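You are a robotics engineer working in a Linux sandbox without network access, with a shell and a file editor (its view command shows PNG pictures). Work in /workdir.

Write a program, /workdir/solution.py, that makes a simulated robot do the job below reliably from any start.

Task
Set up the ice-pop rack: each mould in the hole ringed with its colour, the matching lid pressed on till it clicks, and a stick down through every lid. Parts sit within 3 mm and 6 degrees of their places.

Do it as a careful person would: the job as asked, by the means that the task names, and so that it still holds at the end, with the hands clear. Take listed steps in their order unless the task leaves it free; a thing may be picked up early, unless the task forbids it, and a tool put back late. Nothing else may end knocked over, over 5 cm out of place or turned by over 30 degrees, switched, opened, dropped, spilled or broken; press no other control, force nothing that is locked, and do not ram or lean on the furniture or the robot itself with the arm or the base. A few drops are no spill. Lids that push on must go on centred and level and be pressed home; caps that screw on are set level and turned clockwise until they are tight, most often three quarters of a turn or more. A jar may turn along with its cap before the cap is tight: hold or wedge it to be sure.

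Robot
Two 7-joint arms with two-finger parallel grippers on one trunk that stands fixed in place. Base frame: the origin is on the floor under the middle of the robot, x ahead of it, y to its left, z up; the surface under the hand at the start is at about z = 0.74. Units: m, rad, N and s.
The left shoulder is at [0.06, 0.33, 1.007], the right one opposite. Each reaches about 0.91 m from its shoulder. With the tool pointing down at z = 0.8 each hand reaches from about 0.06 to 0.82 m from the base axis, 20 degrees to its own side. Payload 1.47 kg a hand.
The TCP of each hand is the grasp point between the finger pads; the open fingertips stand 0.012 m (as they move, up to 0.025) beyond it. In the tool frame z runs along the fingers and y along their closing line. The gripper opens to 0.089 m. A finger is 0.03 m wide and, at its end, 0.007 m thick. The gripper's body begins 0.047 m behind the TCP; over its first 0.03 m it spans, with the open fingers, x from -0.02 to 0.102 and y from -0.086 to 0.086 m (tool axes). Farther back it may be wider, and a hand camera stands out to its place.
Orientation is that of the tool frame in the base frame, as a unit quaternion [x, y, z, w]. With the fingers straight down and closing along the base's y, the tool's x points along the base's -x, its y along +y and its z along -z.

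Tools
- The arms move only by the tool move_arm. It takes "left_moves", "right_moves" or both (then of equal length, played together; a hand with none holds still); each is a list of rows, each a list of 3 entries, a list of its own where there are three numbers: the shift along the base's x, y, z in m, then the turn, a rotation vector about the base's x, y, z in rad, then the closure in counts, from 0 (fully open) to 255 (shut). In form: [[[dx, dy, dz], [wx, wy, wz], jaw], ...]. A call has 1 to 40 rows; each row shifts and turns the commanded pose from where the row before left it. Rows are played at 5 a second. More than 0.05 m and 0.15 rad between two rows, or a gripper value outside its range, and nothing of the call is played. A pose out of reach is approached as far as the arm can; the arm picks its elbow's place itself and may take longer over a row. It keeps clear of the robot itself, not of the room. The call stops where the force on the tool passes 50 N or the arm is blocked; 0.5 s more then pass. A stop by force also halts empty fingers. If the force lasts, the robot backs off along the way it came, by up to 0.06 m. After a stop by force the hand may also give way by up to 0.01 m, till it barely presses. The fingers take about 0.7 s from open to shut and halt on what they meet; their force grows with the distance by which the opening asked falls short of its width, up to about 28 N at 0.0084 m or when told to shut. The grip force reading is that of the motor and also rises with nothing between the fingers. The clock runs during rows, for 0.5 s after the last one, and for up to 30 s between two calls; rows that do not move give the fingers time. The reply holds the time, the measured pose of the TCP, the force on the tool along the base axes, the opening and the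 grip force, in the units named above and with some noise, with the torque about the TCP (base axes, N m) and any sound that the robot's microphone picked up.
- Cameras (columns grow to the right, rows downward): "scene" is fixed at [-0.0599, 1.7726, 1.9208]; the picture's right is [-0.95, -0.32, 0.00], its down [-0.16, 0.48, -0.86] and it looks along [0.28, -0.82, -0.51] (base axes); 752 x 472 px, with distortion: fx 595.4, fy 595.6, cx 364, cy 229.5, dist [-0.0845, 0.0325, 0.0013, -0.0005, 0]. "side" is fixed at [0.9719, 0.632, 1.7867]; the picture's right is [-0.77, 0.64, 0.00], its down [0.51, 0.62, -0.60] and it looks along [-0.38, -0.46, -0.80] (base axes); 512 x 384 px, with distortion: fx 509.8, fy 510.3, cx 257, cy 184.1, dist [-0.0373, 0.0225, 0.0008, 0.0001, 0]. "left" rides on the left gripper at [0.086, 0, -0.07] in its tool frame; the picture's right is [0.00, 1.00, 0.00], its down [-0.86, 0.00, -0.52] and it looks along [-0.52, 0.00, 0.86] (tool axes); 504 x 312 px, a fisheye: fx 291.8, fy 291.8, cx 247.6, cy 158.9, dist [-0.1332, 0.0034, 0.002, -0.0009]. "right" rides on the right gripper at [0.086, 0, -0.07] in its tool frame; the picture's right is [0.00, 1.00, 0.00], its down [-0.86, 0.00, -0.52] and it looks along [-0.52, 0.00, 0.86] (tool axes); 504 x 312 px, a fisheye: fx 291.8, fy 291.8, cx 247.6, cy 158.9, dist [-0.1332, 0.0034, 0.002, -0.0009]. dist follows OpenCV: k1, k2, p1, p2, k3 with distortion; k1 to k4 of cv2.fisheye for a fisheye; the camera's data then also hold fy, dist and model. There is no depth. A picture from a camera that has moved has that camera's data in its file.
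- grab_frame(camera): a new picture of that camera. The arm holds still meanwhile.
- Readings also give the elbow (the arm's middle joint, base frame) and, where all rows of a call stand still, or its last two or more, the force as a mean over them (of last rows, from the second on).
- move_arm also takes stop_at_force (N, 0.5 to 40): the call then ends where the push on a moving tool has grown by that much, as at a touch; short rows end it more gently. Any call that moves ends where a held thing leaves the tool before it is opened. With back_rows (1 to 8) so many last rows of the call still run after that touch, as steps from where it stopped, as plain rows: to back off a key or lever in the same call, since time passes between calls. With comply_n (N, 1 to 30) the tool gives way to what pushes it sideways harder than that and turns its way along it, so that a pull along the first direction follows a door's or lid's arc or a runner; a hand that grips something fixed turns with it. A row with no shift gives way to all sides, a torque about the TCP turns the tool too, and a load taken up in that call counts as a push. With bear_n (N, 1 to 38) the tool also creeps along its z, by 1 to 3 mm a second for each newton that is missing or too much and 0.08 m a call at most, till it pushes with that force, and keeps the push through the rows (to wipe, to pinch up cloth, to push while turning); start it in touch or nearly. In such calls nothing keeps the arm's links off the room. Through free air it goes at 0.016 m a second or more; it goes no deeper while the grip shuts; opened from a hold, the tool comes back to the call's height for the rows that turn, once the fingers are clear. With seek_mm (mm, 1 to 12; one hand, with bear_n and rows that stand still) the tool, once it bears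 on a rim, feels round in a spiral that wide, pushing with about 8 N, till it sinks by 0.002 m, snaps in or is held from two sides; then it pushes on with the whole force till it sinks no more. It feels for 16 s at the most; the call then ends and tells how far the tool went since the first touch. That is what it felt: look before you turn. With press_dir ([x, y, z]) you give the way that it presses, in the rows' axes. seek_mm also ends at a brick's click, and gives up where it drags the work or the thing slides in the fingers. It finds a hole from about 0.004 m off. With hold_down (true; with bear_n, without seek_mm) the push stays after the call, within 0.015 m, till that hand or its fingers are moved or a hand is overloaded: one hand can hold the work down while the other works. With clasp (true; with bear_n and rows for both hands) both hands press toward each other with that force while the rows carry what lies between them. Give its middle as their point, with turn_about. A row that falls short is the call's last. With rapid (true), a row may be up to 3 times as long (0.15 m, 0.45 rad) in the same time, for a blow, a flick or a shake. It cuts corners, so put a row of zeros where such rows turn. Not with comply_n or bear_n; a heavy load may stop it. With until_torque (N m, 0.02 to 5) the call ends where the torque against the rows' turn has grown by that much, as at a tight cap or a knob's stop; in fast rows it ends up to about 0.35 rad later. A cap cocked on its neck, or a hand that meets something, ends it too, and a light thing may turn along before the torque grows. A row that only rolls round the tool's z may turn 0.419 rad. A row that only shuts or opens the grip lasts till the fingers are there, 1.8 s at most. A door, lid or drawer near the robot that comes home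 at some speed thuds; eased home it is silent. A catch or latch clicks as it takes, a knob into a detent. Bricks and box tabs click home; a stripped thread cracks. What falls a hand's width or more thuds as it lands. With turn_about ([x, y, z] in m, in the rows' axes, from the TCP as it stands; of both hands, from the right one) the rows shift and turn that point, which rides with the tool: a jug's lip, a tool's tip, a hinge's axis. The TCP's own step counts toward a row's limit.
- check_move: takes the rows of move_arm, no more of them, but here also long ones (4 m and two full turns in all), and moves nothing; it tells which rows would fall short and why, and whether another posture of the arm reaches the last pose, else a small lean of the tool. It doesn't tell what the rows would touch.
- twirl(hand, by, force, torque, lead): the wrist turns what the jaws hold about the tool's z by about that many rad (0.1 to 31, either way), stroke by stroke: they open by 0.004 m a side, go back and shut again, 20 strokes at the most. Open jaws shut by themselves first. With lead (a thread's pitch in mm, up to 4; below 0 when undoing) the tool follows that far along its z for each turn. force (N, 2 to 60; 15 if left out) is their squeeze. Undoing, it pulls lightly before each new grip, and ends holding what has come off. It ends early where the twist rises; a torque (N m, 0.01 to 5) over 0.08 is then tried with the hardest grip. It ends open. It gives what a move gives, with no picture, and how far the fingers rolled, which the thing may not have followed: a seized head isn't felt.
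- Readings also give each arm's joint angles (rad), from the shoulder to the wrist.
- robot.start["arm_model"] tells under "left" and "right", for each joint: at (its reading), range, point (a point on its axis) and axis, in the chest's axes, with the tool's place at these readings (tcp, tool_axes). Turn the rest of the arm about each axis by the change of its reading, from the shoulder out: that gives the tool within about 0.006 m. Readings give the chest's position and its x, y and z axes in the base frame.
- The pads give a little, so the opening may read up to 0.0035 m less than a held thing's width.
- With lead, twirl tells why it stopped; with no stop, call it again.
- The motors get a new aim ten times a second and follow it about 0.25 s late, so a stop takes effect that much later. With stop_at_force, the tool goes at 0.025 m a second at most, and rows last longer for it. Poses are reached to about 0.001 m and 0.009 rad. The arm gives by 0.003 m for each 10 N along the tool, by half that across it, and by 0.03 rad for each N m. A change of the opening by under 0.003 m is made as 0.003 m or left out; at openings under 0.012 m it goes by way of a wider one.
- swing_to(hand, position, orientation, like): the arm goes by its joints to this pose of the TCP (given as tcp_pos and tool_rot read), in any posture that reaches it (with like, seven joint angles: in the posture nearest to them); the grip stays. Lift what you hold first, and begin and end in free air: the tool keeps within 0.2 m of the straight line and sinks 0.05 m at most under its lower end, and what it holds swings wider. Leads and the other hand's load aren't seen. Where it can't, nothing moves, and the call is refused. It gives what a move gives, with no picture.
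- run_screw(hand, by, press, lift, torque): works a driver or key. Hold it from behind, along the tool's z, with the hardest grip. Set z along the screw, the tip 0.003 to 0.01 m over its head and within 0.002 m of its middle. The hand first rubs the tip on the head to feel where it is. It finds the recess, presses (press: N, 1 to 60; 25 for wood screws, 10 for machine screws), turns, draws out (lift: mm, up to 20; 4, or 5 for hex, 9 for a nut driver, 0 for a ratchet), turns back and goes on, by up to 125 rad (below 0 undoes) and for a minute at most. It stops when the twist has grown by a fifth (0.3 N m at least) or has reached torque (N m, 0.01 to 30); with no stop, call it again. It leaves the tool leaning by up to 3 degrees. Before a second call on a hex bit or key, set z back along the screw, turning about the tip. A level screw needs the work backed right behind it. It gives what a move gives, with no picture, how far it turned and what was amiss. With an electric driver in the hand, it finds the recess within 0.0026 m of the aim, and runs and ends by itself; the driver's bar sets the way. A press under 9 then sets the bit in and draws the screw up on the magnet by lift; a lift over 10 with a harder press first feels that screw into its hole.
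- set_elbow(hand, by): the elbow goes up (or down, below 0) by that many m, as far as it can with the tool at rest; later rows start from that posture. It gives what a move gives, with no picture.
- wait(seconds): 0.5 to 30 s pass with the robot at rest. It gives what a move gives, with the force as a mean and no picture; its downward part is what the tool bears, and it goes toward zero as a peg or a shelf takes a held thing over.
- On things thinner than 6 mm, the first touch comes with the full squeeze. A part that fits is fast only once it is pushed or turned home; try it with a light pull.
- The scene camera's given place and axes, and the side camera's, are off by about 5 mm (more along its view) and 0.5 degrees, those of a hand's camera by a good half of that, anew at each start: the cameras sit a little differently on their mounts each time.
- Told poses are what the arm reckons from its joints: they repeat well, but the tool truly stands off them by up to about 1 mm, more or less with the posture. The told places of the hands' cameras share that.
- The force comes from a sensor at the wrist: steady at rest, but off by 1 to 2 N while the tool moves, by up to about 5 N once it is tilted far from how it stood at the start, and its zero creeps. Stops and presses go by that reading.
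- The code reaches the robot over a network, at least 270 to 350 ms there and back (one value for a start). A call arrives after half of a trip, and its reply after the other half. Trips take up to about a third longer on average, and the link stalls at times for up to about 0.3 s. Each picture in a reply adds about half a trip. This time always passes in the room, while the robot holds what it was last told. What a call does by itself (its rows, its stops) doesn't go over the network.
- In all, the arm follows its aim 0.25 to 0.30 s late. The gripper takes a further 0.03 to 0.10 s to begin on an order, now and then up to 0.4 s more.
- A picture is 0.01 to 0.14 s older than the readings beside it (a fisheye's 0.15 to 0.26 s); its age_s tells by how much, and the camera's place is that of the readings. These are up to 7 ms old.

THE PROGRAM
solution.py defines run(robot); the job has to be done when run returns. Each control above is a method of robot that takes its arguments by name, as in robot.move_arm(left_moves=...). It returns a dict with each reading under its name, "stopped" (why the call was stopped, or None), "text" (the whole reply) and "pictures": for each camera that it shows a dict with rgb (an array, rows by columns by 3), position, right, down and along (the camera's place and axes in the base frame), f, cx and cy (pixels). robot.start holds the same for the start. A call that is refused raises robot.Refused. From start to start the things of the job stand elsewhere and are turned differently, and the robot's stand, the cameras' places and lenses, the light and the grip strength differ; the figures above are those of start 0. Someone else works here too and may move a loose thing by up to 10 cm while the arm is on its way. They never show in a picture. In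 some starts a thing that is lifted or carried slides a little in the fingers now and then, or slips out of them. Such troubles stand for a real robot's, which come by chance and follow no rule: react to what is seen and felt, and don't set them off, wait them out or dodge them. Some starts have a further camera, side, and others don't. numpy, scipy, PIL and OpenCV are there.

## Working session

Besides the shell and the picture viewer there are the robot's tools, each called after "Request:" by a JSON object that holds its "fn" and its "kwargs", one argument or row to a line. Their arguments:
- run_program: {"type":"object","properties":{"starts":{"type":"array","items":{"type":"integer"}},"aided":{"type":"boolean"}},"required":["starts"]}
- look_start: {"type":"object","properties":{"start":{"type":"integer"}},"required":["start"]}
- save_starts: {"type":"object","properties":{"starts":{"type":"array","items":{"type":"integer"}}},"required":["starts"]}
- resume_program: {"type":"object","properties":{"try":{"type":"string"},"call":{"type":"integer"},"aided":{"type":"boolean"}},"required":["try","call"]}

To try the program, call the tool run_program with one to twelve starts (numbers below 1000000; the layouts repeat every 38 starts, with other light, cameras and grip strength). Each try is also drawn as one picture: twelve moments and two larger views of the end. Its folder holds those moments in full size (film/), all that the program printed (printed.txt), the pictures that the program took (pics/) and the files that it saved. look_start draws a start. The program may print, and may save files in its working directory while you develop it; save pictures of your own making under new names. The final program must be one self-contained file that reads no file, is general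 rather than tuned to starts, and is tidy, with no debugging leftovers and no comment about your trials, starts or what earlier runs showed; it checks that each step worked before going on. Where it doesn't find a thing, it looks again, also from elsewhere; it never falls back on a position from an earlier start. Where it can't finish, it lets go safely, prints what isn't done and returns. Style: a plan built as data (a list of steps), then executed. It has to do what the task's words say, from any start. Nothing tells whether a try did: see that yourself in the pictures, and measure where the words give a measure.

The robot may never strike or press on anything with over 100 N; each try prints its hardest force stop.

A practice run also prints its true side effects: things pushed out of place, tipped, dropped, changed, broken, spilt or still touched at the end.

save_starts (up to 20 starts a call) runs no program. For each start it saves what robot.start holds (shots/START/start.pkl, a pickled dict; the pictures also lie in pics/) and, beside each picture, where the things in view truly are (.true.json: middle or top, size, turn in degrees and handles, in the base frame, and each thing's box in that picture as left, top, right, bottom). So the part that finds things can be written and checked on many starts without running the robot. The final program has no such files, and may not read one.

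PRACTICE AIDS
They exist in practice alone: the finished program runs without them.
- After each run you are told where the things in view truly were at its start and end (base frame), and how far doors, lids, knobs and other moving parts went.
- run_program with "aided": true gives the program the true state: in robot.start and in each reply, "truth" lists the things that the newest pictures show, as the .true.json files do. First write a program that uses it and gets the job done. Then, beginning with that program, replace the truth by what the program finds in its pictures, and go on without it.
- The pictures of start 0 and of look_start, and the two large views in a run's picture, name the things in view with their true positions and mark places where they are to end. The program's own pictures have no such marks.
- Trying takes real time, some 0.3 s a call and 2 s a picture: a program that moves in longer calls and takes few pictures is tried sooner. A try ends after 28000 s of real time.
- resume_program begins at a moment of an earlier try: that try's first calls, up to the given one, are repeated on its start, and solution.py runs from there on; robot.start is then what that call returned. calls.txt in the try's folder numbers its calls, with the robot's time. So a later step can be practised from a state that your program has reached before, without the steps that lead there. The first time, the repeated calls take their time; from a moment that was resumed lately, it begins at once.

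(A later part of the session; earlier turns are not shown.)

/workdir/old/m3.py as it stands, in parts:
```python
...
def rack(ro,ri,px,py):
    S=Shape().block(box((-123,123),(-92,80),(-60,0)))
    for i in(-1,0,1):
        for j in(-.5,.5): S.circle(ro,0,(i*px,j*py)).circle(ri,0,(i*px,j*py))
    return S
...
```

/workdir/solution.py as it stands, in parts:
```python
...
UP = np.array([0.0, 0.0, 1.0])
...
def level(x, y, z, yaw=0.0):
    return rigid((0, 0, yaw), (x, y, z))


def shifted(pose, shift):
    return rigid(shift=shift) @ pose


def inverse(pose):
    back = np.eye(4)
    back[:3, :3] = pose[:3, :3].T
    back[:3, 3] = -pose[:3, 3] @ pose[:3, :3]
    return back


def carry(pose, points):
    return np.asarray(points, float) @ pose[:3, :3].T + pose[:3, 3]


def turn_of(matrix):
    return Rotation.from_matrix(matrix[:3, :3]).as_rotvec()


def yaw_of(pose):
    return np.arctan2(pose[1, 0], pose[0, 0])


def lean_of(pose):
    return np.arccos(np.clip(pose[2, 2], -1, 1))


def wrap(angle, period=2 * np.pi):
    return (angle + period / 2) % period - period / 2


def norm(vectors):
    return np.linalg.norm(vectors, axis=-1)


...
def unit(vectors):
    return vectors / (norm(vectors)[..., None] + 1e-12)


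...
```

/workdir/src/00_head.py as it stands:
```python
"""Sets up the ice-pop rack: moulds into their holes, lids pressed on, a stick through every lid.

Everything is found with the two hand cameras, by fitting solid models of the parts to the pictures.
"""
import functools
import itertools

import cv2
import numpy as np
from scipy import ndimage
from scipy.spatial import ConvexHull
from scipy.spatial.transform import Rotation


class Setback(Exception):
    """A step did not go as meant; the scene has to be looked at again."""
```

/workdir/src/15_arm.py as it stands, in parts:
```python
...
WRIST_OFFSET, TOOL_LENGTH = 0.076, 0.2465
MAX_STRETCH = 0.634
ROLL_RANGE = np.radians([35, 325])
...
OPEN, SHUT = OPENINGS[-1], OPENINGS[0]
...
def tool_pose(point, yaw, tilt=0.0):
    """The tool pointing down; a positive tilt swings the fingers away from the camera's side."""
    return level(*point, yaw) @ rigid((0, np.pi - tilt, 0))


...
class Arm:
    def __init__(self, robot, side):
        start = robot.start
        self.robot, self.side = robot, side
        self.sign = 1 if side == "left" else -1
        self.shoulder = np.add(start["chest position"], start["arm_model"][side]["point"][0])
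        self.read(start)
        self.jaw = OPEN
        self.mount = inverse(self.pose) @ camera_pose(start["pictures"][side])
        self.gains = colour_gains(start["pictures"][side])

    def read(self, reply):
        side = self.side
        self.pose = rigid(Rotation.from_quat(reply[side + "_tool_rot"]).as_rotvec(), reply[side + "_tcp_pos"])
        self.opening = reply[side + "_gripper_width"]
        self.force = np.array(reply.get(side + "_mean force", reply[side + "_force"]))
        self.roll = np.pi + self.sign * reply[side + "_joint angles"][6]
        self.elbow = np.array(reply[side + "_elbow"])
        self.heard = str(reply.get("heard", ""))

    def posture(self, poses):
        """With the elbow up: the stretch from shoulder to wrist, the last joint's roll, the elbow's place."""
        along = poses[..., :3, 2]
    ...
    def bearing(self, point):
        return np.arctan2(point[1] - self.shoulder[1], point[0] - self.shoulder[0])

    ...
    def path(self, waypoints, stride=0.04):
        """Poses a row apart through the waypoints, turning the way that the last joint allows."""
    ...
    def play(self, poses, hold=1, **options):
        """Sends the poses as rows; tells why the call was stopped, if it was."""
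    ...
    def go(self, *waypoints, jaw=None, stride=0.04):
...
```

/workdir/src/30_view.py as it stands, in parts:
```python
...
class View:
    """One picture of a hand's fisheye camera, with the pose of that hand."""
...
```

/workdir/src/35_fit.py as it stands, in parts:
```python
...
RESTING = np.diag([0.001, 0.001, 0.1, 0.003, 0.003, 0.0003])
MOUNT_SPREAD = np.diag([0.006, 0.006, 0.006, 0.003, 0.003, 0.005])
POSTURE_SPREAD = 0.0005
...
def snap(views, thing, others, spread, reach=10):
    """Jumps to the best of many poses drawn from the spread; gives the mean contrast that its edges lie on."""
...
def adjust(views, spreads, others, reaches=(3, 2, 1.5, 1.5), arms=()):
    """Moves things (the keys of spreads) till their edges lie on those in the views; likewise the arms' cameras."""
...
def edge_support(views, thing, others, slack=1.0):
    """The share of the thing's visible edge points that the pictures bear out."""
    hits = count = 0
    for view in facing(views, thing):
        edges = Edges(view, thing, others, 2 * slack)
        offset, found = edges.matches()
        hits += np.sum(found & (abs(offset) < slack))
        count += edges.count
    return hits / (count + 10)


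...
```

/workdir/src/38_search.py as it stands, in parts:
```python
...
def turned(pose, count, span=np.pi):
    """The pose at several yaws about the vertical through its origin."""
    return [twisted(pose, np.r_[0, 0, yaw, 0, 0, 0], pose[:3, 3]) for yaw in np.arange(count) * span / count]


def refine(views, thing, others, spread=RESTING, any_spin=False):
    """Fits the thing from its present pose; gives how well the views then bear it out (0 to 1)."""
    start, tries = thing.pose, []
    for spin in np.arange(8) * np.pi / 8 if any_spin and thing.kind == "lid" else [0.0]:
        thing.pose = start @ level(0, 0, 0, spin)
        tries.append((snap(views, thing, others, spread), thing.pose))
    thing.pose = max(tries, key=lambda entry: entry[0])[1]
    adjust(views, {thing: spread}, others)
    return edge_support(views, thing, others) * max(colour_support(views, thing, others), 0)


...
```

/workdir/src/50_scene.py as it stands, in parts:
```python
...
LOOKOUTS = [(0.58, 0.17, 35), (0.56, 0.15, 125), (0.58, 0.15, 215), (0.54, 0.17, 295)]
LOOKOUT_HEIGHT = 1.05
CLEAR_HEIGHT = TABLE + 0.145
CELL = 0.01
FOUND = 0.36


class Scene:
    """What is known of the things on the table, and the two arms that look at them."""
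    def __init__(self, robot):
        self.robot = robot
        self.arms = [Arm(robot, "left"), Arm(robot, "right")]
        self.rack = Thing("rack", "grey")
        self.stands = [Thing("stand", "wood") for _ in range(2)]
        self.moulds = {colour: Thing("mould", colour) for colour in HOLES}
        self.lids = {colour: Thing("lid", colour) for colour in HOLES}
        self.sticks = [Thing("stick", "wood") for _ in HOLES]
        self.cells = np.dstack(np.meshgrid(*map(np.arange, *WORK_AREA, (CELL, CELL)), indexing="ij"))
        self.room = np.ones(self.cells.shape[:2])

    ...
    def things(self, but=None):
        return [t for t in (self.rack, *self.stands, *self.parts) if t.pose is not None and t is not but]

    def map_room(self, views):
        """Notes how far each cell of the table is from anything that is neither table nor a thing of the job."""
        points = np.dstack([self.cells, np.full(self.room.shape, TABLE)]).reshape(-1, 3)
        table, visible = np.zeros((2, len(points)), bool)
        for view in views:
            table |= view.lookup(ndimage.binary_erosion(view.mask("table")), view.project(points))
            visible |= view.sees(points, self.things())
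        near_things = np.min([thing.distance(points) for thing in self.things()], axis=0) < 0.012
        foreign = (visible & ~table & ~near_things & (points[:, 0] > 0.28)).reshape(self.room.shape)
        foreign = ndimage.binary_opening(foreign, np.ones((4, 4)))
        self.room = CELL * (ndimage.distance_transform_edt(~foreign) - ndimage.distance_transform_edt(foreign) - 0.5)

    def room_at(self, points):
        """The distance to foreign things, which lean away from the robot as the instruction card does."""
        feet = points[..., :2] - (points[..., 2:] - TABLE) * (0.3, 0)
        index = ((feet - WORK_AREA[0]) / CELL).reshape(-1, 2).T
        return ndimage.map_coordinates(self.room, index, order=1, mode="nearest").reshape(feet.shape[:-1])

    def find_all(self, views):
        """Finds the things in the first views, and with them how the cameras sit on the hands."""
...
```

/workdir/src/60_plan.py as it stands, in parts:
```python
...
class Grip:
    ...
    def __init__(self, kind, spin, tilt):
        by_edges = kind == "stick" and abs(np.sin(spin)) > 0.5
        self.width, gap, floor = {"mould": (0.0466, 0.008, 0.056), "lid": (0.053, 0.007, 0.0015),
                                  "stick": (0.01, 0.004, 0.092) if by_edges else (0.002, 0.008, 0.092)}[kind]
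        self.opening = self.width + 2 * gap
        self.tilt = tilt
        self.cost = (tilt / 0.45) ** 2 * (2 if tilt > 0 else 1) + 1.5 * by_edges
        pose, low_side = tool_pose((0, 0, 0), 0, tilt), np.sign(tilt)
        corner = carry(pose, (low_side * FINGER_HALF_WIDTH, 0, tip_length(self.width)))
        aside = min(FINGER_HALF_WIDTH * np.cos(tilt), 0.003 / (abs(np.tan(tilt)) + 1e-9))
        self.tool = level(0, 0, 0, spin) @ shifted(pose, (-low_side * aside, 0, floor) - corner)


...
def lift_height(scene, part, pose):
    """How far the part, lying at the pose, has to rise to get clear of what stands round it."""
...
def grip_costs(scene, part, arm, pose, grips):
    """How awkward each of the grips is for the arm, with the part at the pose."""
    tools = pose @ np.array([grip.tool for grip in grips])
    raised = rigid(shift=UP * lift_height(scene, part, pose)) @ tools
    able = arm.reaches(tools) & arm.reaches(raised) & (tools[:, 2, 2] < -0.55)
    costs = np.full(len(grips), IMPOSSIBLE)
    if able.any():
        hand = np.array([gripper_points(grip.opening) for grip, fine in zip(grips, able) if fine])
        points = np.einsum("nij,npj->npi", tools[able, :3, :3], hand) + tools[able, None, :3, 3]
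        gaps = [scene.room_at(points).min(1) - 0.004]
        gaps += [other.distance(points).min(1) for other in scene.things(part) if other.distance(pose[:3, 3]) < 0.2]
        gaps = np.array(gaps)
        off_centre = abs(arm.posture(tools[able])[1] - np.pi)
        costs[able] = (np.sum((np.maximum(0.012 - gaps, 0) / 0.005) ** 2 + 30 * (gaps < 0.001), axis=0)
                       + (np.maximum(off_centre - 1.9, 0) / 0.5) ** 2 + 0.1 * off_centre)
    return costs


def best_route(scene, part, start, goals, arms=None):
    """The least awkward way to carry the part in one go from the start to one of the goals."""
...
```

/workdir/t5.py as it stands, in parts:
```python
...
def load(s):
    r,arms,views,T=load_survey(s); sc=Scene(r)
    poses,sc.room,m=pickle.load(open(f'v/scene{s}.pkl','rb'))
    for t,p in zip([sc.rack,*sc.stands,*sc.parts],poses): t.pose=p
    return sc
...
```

```bash
cd /workdir && df -h . | tail -1 && python - <<'E'
p='/workdir/src/15_arm.py'; s=open(p).read()
s=s.replace('''        self.jaw = OPEN
''','''        self.jaw, self.parked, self.load, self.hold = OPEN, False, None, None
''')
s=s.replace('''        self.read(start)
        self.jaw, self.parked, self.load, self.hold = OPEN, False, None, None
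''','''        self.jaw, self.parked, self.load, self.hold = OPEN, False, None, None
        self.read(start)
''')
s=s.replace('''        self.heard = str(reply.get("heard", ""))
''','''        self.heard = str(reply.get("heard", ""))
        if self.load:
            self.load.pose = self.pose @ self.hold
''')
s=s.replace("MAX_STRETCH = 0.634","MAX_STRETCH = 0.640")
s=s.rstrip()+'''

    def raise_elbow(self):
        sag = self.posture(self.pose)[2][2] - self.elbow[2]
        if sag > 0.02:
            self.read(self.robot.set_elbow(hand=self.side, by=float(sag + 0.01)))

    def settle(self, target, tolerance=0.0005):
        """Goes to a pose nearby and takes out what error is left."""
        for _ in range(3):
            self.go(target, stride=0.015)
            if norm((target - self.pose)[:3, 3]) < tolerance:
                break

    def feel(self, target, force=4.0, stride=0.005):
        """Moves slowly toward the target and stops at a touch; gives the distance that is left."""
        stopped = self.play(self.path([target], stride), stop_at_force=force)
        if stopped and "force" not in stopped:
            raise Setback(stopped)
        return norm((target - self.pose)[:3, 3])

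    def set_jaw(self, opening):
        self.jaw = opening
        self.play([], hold=3)

    def press(self, force, rows=8):
        """Bears straight down with the force; tells whether something clicked home."""
        self.play([], hold=rows, bear_n=force, press_dir=[0, 0, -1])
        return any(sound in self.heard for sound in ("snap", "click"))


'''
open(p,'w').write(s)

p='/workdir/src/60_plan.py'; s=open(p).read()
s=s.replace('''        off_centre = abs(arm.posture(tools[able])[1] - np.pi)
''','''        stretch, roll, _ = arm.posture(tools[able])
        off_centre = abs(roll - np.pi)
''')
s=s.replace("+ 0.1 * off_centre)","+ 0.1 * off_centre\n                       + (np.maximum(stretch - 0.62, 0) / 0.015) ** 2)")
s=s.replace('"lid": (0.053, 0.007, 0.0015)','"lid": (0.053, 0.007, 0.002)')
open(p,'w').write(s)

p='/workdir/src/38_search.py'; s=open(p).read()
s=s.replace('''    start, tries = thing.pose, []
''','''    start, tries = thing.pose, []
    if thing.kind == "mould":
        axis = np.r_[start[:3, 2], 0, 0, 0]
        spread = spread - np.outer(axis, axis @ spread)
''')
open(p,'w').write(s)

p='/workdir/src/50_scene.py'; s=open(p).read()
s=s.replace('''    def map_room(''','''    def look(self, arm):
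        return View(self.robot.grab_frame(camera=arm.side)["pictures"][arm.side], arm)

    def place_of(self, part, colour=None):
        """Where a part belongs, at the yaw of the rack."""
        return self.rack.pose @ level(*HOLES[colour or part.colour], SEATS[part.kind])

    def track_rack(self, views):
        """Fits the rack anew, and moves along what sits in it."""
        before = self.rack.pose
        self.rack.pose = level(*before[:2, 3], TABLE, yaw_of(before))
        others = self.things(self.rack)
        snap(views, self.rack, others, SLIGHT)
        adjust(views, {self.rack: SLIGHT}, others)
        if edge_support(views, self.rack, others) < 0.6:
            self.rack.pose = before
            raise Setback("the rack is not where it was")
        for part in self.seated:
            part.pose = self.rack.pose @ inverse(before) @ part.pose

    def map_room(''')
s=s.replace('''        self.cells =''','''        self.seated = {}
        self.cells =''')
s=s.replace("FOUND = 0.36\n","FOUND = 0.36\nSEATS = {\"mould\": 0.01, \"lid\": 0.075, \"stick\": 0.013}\n")
open(p,'w').write(s)
p='/workdir/src/35_fit.py'; s=open(p).read()
s=s.replace("MOUNT_SPREAD = np","SLIGHT = np.diag([0.002, 0.002, 0.008, 0.0015, 0.0015, 0.0007])\nMOUNT_SPREAD = np",1)
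open(p,'w').write(s)
E
cat > src/70_job.py <<'E'
# ----------------------------------------------------------------- handling

HOVER = 0.075
ENTRY = {"mould": 0.05, "lid": 0.012, "stick": 0.081}


def raised(pose, height):
    return shifted(pose, UP * height)


def held_spread(arm):
    """The ways that a part can sit differently between the pads."""
    part, none = arm.load, np.zeros(3)
    closing, axis = arm.pose[:3, 1], part.pose[:3, 2]
    across = np.cross(closing, axis)
    lever = part.middle - carry(arm.pose, (0, 0, 0.015))
    turns = [0.03 * closing, 0.006 * across, (0.04 if part.kind == "lid" else 0.005) * axis]
    shifts = [0.0015 * axis, 0.0012 * across, 0.0005 * closing]
    return np.array([np.r_[turn, np.cross(turn, lever)] for turn in turns] + [np.r_[none, s] for s in shifts]).T


def nearest(poses, pose):
    return min(poses, key=lambda other: norm(turn_of(other @ inverse(pose))))


class Job:
    def __init__(self, robot):
        self.scene = Scene(robot)

    def travel(self, arm, target, jaw=None):
        """Goes up, across above everything on the table and clear of the card, and down to the target."""
        hang = 0.045
        for pose in (arm.pose, target) if arm.load else ():
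            hang = max(hang, pose[2, 3] - carry(pose @ arm.hold, arm.load.shape.corners)[:, 2].min())
        ends = [raised(pose, max(0, CLEAR_HEIGHT + hang - pose[2, 3])) for pose in (arm.pose, target)]
        clear = list(ends)
        for index in (0, 1):
            for _ in range(8):
                if clear[index][0, 3] > 0.6 and self.scene.room_at(clear[index][:3, 3]) < 0.13:
                    clear[index] = shifted(clear[index], 0.02 * unit((arm.shoulder - clear[index][:3, 3]) * (1, 1, 0)))
        arm.parked = False
        arm.go(ends[0], *clear, ends[1], target, jaw=jaw)
        arm.raise_elbow()

    def park(self, arm):
        if not arm.parked:
            point = np.array([0.38, 0.52 * arm.sign, LOOKOUT_HEIGHT])
            self.travel(arm, tool_pose(point, arm.bearing(point) + np.clip(arm.roll, 1.6, 4.7)))
            arm.parked = True

    def make_way(self, arm):
        for other in self.scene.arms:
            if other is not arm:
                self.park(other)

    def look_round(self):
        views = []
        for arm in self.scene.arms:
            self.make_way(arm)
            for x, y, yaw in LOOKOUTS[::1 if (arm.roll - np.pi) * arm.sign < 0 else -1]:
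                self.travel(arm, tool_pose((x, y * arm.sign, LOOKOUT_HEIGHT), np.radians(yaw * arm.sign)), OPEN)
                views.append(self.scene.look(arm))
        return views

    def survey(self):
        scene = self.scene
        views = [View(scene.robot.start["pictures"][arm.side], arm) for arm in scene.arms]
        scene.find_all(views + self.look_round())

    def pick(self, part, route):
        scene, arm, grip = self.scene, route.arm, route.grip
        self.make_way(arm)
        self.travel(arm, raised(part.pose @ grip.tool, HOVER), grip.opening)
        view = scene.look(arm)
        if part.kind == "stick":
            before = part.pose
            stand = min(scene.stands, key=lambda stand: norm(stand.middle - part.middle))
            offset = inverse(stand.pose) @ part.pose
            refine([view], stand, scene.things(), SLIGHT)
            part.pose = stand.pose @ offset
        elif refine([view], part, scene.things()) < FOUND:
            raise Setback(f"the {part} is not where it was")
        target = part.pose @ grip.tool
        arm.go(raised(target, 0.045))
        if arm.feel(target, 5.0, 0.008) > 0.003:
            raise Setback(f"the fingers met something on their way to the {part}")
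        arm.set_jaw(SHUT)
        if abs(arm.opening - grip.width) > 0.0035 or arm.opening < 0.001:
            raise Setback(f"the fingers did not close on the {part}")
        arm.load, arm.hold = part, inverse(grip.tool)
        arm.go(raised(arm.pose, lift_height(scene, part, part.pose)), stride=0.02)

    def check_load(self, arm, view):
        part = arm.load
        score = refine([view], part, self.scene.things(), held_spread(arm))
        arm.hold = inverse(arm.pose) @ part.pose

    def aim(self, arm, colour, goal):
        """Brings the held part just above its place, going by pictures of both; gives the tool's pose at that place."""
        scene, part = self.scene, arm.load
        height = ENTRY[part.kind] + 0.008
        in_rack = inverse(scene.rack.pose) @ goal
        self.travel(arm, raised(goal @ inverse(arm.hold), height))
        for _ in range(3):
            view = scene.look(arm)
            self.check_load(arm, view)
            scene.track_rack([view])
            target = scene.rack.pose @ in_rack @ inverse(arm.hold)
            error = raised(target, height) @ inverse(arm.pose)
            off = norm(carry(error, part.middle) - part.middle)
            arm.settle(raised(target, height))
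            if off < 0.003 and norm(turn_of(error)) < 0.03:
                break
        return target

    def let_go(self, arm, grip):
        arm.load = None
        arm.set_jaw(grip.opening)

    def seat_mould(self, arm, grip, target):
        if arm.feel(raised(target, 0.001)) > 0.015:
            raise Setback("the mould did not go into its hole")
        self.let_go(arm, grip)

    def press_lid(self, arm, grip, target):
        left = arm.feel(target, 3.0, 0.002)
        if left > 0.0045:
            raise Setback("the lid caught on the rim")
        clicked = "snap" in arm.heard or arm.press(22)
        self.let_go(arm, grip)
        if not clicked:
            raise Setback("the lid did not click")

    def insert_stick(self, arm, grip, target):
        if arm.feel(raised(target, 0.002), 3.0) > 0.05:
            raise Setback("the stick did not go into the slot")
        self.let_go(arm, grip)

    def put(self, part, colour, route):
        scene, arm = self.scene, route.arm
        target = self.aim(arm, colour, route.goal)
        {"mould": self.seat_mould, "lid": self.press_lid, "stick": self.insert_stick}[part.kind](arm, route.grip, target)
        scene.seated[part] = colour
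        arm.go(raised(arm.pose, HOVER), stride=0.025)
        view = scene.look(arm)
        scene.track_rack([view])
        refine([view], part, scene.things(), SEATED)

    def fit(self, kind, colour):
        scene = self.scene
        if kind == "stick":
            open_colours = [c for c in HOLES if c not in [c for p, c in scene.seated.items() if p.kind == "stick"]]
            spare = [stick for stick in scene.sticks if stick not in scene.seated]
            routes = [[best_route(scene, stick, stick.pose, turned(raised(scene.lids[c].pose, -0.062), 2, 2 * np.pi))
                       for stick in spare] for c in open_colours]
            rows, columns = linear_sum_assignment([[route.cost for route in row] for row in routes])
            row = open_colours.index(colour)
            part, route = spare[columns[row]], routes[row][columns[row]]
        else:
            part = (scene.moulds if kind == "mould" else scene.lids)[colour]
            route = best_route(scene, part, part.pose, turned(scene.place_of(part), 24 if kind == "mould" else 2, 2 * np.pi))
        self.pick(part, route)
        self.put(part, colour, route)


SEATED = np.diag([0.02, 0.02, 0.04, 0.0007, 0.0007, 0.002])


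def run(robot):
    job = Job(robot)
    plan = [("survey",)] + [("fit", kind, colour) for kind in ("mould", "lid", "stick") for colour in HOLES]
    for name, *arguments in plan:
        getattr(job, name)(*arguments)
    for arm in job.scene.arms:
        job.park(arm)
E
sed -i 's/^from scipy.spatial import ConvexHull/from scipy.optimize import linear_sum_assignment\nfrom scipy.spatial import ConvexHull/' src/00_head.py
cat > devtail.py <<'E'


# ================================================================= development only
import pickle, time, traceback, sys
np.set_printoptions(suppress=True, linewidth=200, precision=1)
LOG = []
def log(*a): LOG.append(' '.join(str(x) for x in a))
class Proxy:
    def __init__(s, robot):
        s.r, s.start, s.Refused, s.rec, s.n, s.truth, s.t = robot, robot.start, robot.Refused, [], 0, robot.start.get('truth'), 0
    def __getattr__(s, name):
        def call(**kw):
            s.n += 1
            try: r = getattr(s.r, name)(**kw)
            except s.Refused as e:
                log(f'  #{s.n} {name} REFUSED {e}'); s.rec.append((name, kw, str(e))); raise
            c = dict(r)
            if c.get('pictures'): c['pictures'] = {k: {a: b for a, b in v.items() if a != 'rgb'} for k, v in c['pictures'].items()}
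            s.rec.append((name, kw, c))
            if name == 'grab_frame': s.truth = r.get('truth'); log(f'  #{s.n} look {kw["camera"]} pic{sum(x[0]=="grab_frame" for x in s.rec)}')
            elif name != 'check_move':
                h = kw.get('hand') or ('left' if 'left_moves' in kw else 'right'); s.t = r['t']
                o = {k: v for k, v in kw.items() if not k.endswith('moves') and k not in ('hand', 'press_dir')}
                log(f"  #{s.n} t{r['t']} {name[:4]} {h[0]} n{len(kw.get(h+'_moves', []))} {o or ''} p{np.array(r[h+'_tcp_pos'])*1000} F{r[h+'_force']} w{r[h+'_gripper_width']*1000:.1f} q7 {np.degrees(r[h+'_joint angles'][6]):.0f} el{r[h+'_elbow'][2]:.2f}",
                    'STOP ' + r['stopped'] if r['stopped'] else '', 'HEARD ' + str(r['heard']) if 'heard' in r else '',
                    [l[:160] for l in r['text'].split('\n') if not l.startswith(('left', 'right', 'chest', 't:', 'truth', 'stopped', 'heard'))] or '')
            return r
        return call
def versus(thing):
    T = [t for t in (PROXY.truth or []) if t['name'].endswith(thing.kind) and (thing.kind in ('stick', 'rack') or t['name'].startswith(thing.colour))]
    if not T or thing.pose is None: return ''
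    t = min(T, key=lambda t: norm(thing.middle - t['centre']))
    return f"| err {(thing.middle - t['centre'])*1000} yaw {np.degrees(wrap(yaw_of(thing.pose) - np.radians(t['yaw']), np.pi)):.1f} truetilt {t['tilt']}"
def where(thing):
    return 'nowhere' if thing.pose is None else f"{thing.middle*1000} yaw {np.degrees(yaw_of(thing.pose)):.1f} lean {np.degrees(lean_of(thing.pose)):.1f}"
DEPTH = [0]
def hook(owner, name, before=None, after=None, quiet=False):
    inner = owner[name] if isinstance(owner, dict) else getattr(owner, name, None)
    if inner is None: return
    def outer(*a, **k):
        memo = before(*a, **k) if before and not DEPTH[0] else None
        DEPTH[0] += quiet
        try: r = inner(*a, **k)
        finally: DEPTH[0] -= quiet
        if after and not DEPTH[0]: after(r, memo, *a, **k)
        return r
    owner.__setitem__(name, outer) if isinstance(owner, dict) else setattr(owner, name, outer)
def _refined(r, memo, views, thing, others, *a, **k):
    log(f'    refine {thing} {r:.2f} (e {edge_support(views, thing, others):.2f}) {where(thing)} moved {(thing.middle-memo)*1000}', versus(thing))
    if 'SHOW' in globals(): SHOW(views, thing, others)
hook(globals(), 'refine', lambda views, thing, *a, **k: thing.middle, _refined)
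def _searched(r, memo, views, thing, *a, **k):
    keep, thing.pose = thing.pose, r[1]; log(f'    search {thing} {r[0]:.2f} {where(thing)}', versus(thing)); thing.pose = keep
hook(globals(), 'search', None, _searched, True)
hook(Scene, 'track_rack', lambda s, *a: s.rack.middle, lambda r, m, s, views: log(f'    rack e {edge_support(views, s.rack, s.things()):.2f} moved {(s.rack.middle-m)*1000}', versus(s.rack)))
hook(Job, 'pick', lambda s, part, route: log(f'PICK {part} {where(part)} by {route.arm.side} tilt {np.degrees(route.grip.tilt):.0f} w {route.grip.width} cost {route.cost:.1f}'))
hook(Job, 'put', lambda s, part, *a: log(f'PUT {part}'))
Setback.__init__ = lambda s, *a: log('!! SETBACK', *a)
_run, _print = run, print
def print(*a): log('PRINT', *a); _print(*a)
def run(robot):
    global PROXY
    PROXY = Proxy(robot); t0 = time.process_time()
    try: _run(PROXY)
    except Exception: log(traceback.format_exc()); _print(traceback.format_exc()[-400:])
    finally:
        log('cpu', time.process_time() - t0)
        if not hasattr(robot, 'replay'):
            open('log.txt', 'w').write('\n'.join(LOG) + '\n')
            pickle.dump((robot.start, PROXY.rec), open('rec.pkl', 'wb'))
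E
cat > build.sh <<'E'
#!/bin/bash
cd /workdir; cat src/[0-8]*.py > final.py
if [ "$1" = final ]; then cp final.py solution.py; else cat final.py devtail.py $1 > solution.py; fi
python -m pyflakes final.py 2>/dev/null; python -m py_compile solution.py; wc -l final.py
E
chmod +x build.sh; ./build.sh
```

```text
/dev/vda        252G  1.8G   80G   3% /
1207 final.py
```

Request:
{"fn": "run_program", "kwargs": {
  "starts": [3],
  "aided": true
}}

```text
start 3: the program ran to its end; ended at 391 s after 161 calls; force stops 0; side effects: none; picture: runs/008_start3/film.png
truly, at the start (base frame, m): ice-pop rack middle [0.534, -0.022, 0.77], turned 2.0 degrees; red ice-pop mould middle [0.537, -0.169, 0.777], turned 86.0 degrees; lolly stick middle [0.672, 0.273, 0.807], turned -90.0 degrees; yellow ice-pop mould middle [0.643, 0.139, 0.777], turned 112.0 degrees; lolly stick middle [0.672, 0.239, 0.807], turned -90.0 degrees; green ice-pop mould middle [0.302, -0.144, 0.777], turned -133.0 degrees; lolly stick middle [0.672, 0.205, 0.807], turned -90.0 degrees; purple ice-pop mould middle [0.538, 0.393, 0.777], turned -131.0 degrees; lolly stick middle [0.672, -0.263, 0.807], turned -90.0 degrees; white ice-pop mould middle [0.679, -0.207, 0.777], turned -42.0 degrees; lolly stick middle [0.672, -0.297, 0.807], turned -90.0 degrees; orange ice-pop mould middle [0.576, 0.305, 0.777], turned -21.0 degrees; lolly stick middle [0.672, -0.331, 0.807], turned -90.0 degrees; red slotted lid middle [0.393, 0.251, 0.749], turned -127.0 degrees; yellow slotted lid middle [0.404, -0.276, 0.749], turned 35.0 degrees; green slotted lid middle [0.621, -0.454, 0.749], turned -31.0 degrees
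truly, at the end (base frame, m): ice-pop rack middle [0.534, -0.022, 0.77], turned 2.0 degrees; red ice-pop mould middle [0.453, 0.02, 0.787], turned 118.0 degrees; lolly stick middle [0.672, 0.273, 0.807], turned -90.0 degrees; yellow ice-pop mould middle [0.533, 0.023, 0.787], turned 69.0 degrees; lolly stick middle [0.672, 0.239, 0.807], turned -90.0 degrees; green ice-pop mould middle [0.613, 0.028, 0.787], turned -100.0 degrees; lolly stick middle [0.672, 0.205, 0.807], turned -90.0 degrees; purple ice-pop mould middle [0.456, -0.06, 0.787], turned 172.0 degrees; lolly stick middle [0.672, -0.263, 0.807], turned -90.0 degrees; white ice-pop mould middle [0.536, -0.055, 0.787], turned -24.0 degrees; lolly stick middle [0.672, -0.297, 0.807], turned -90.0 degrees; orange ice-pop mould middle [0.616, -0.053, 0.787], turned -79.0 degrees; lolly stick middle [0.672, -0.331, 0.807], turned -90.0 degrees; red slotted lid middle [0.454, 0.02, 0.826], turned -178.0 degrees; yellow slotted lid middle [0.533, 0.023, 0.825], turned 2.0 degrees; green slotted lid middle [0.613, 0.028, 0.825], turned -1.0 degrees
"solution.py", line 1174, in put
    {"mould": self.seat_mould, "lid": self.press_lid, "stick": self.insert_stick}[part.kind](arm, route.grip, target)
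    ~~~~~~~~~~~~~~~~~~~~~~~~~~~~~~~~~~~~~~~~~~~~~~~~~~~~~~~~~~~~~~~~~~~~~~~~~~~~~~~~~~~~~~~~^^^^^^^^^^^^^^^^^^^^^^^^^
  File "solution.py", line 1164, in press_lid
    raise Setback("the lid did not click")
<run_path>.Setback: the lid did not click
```

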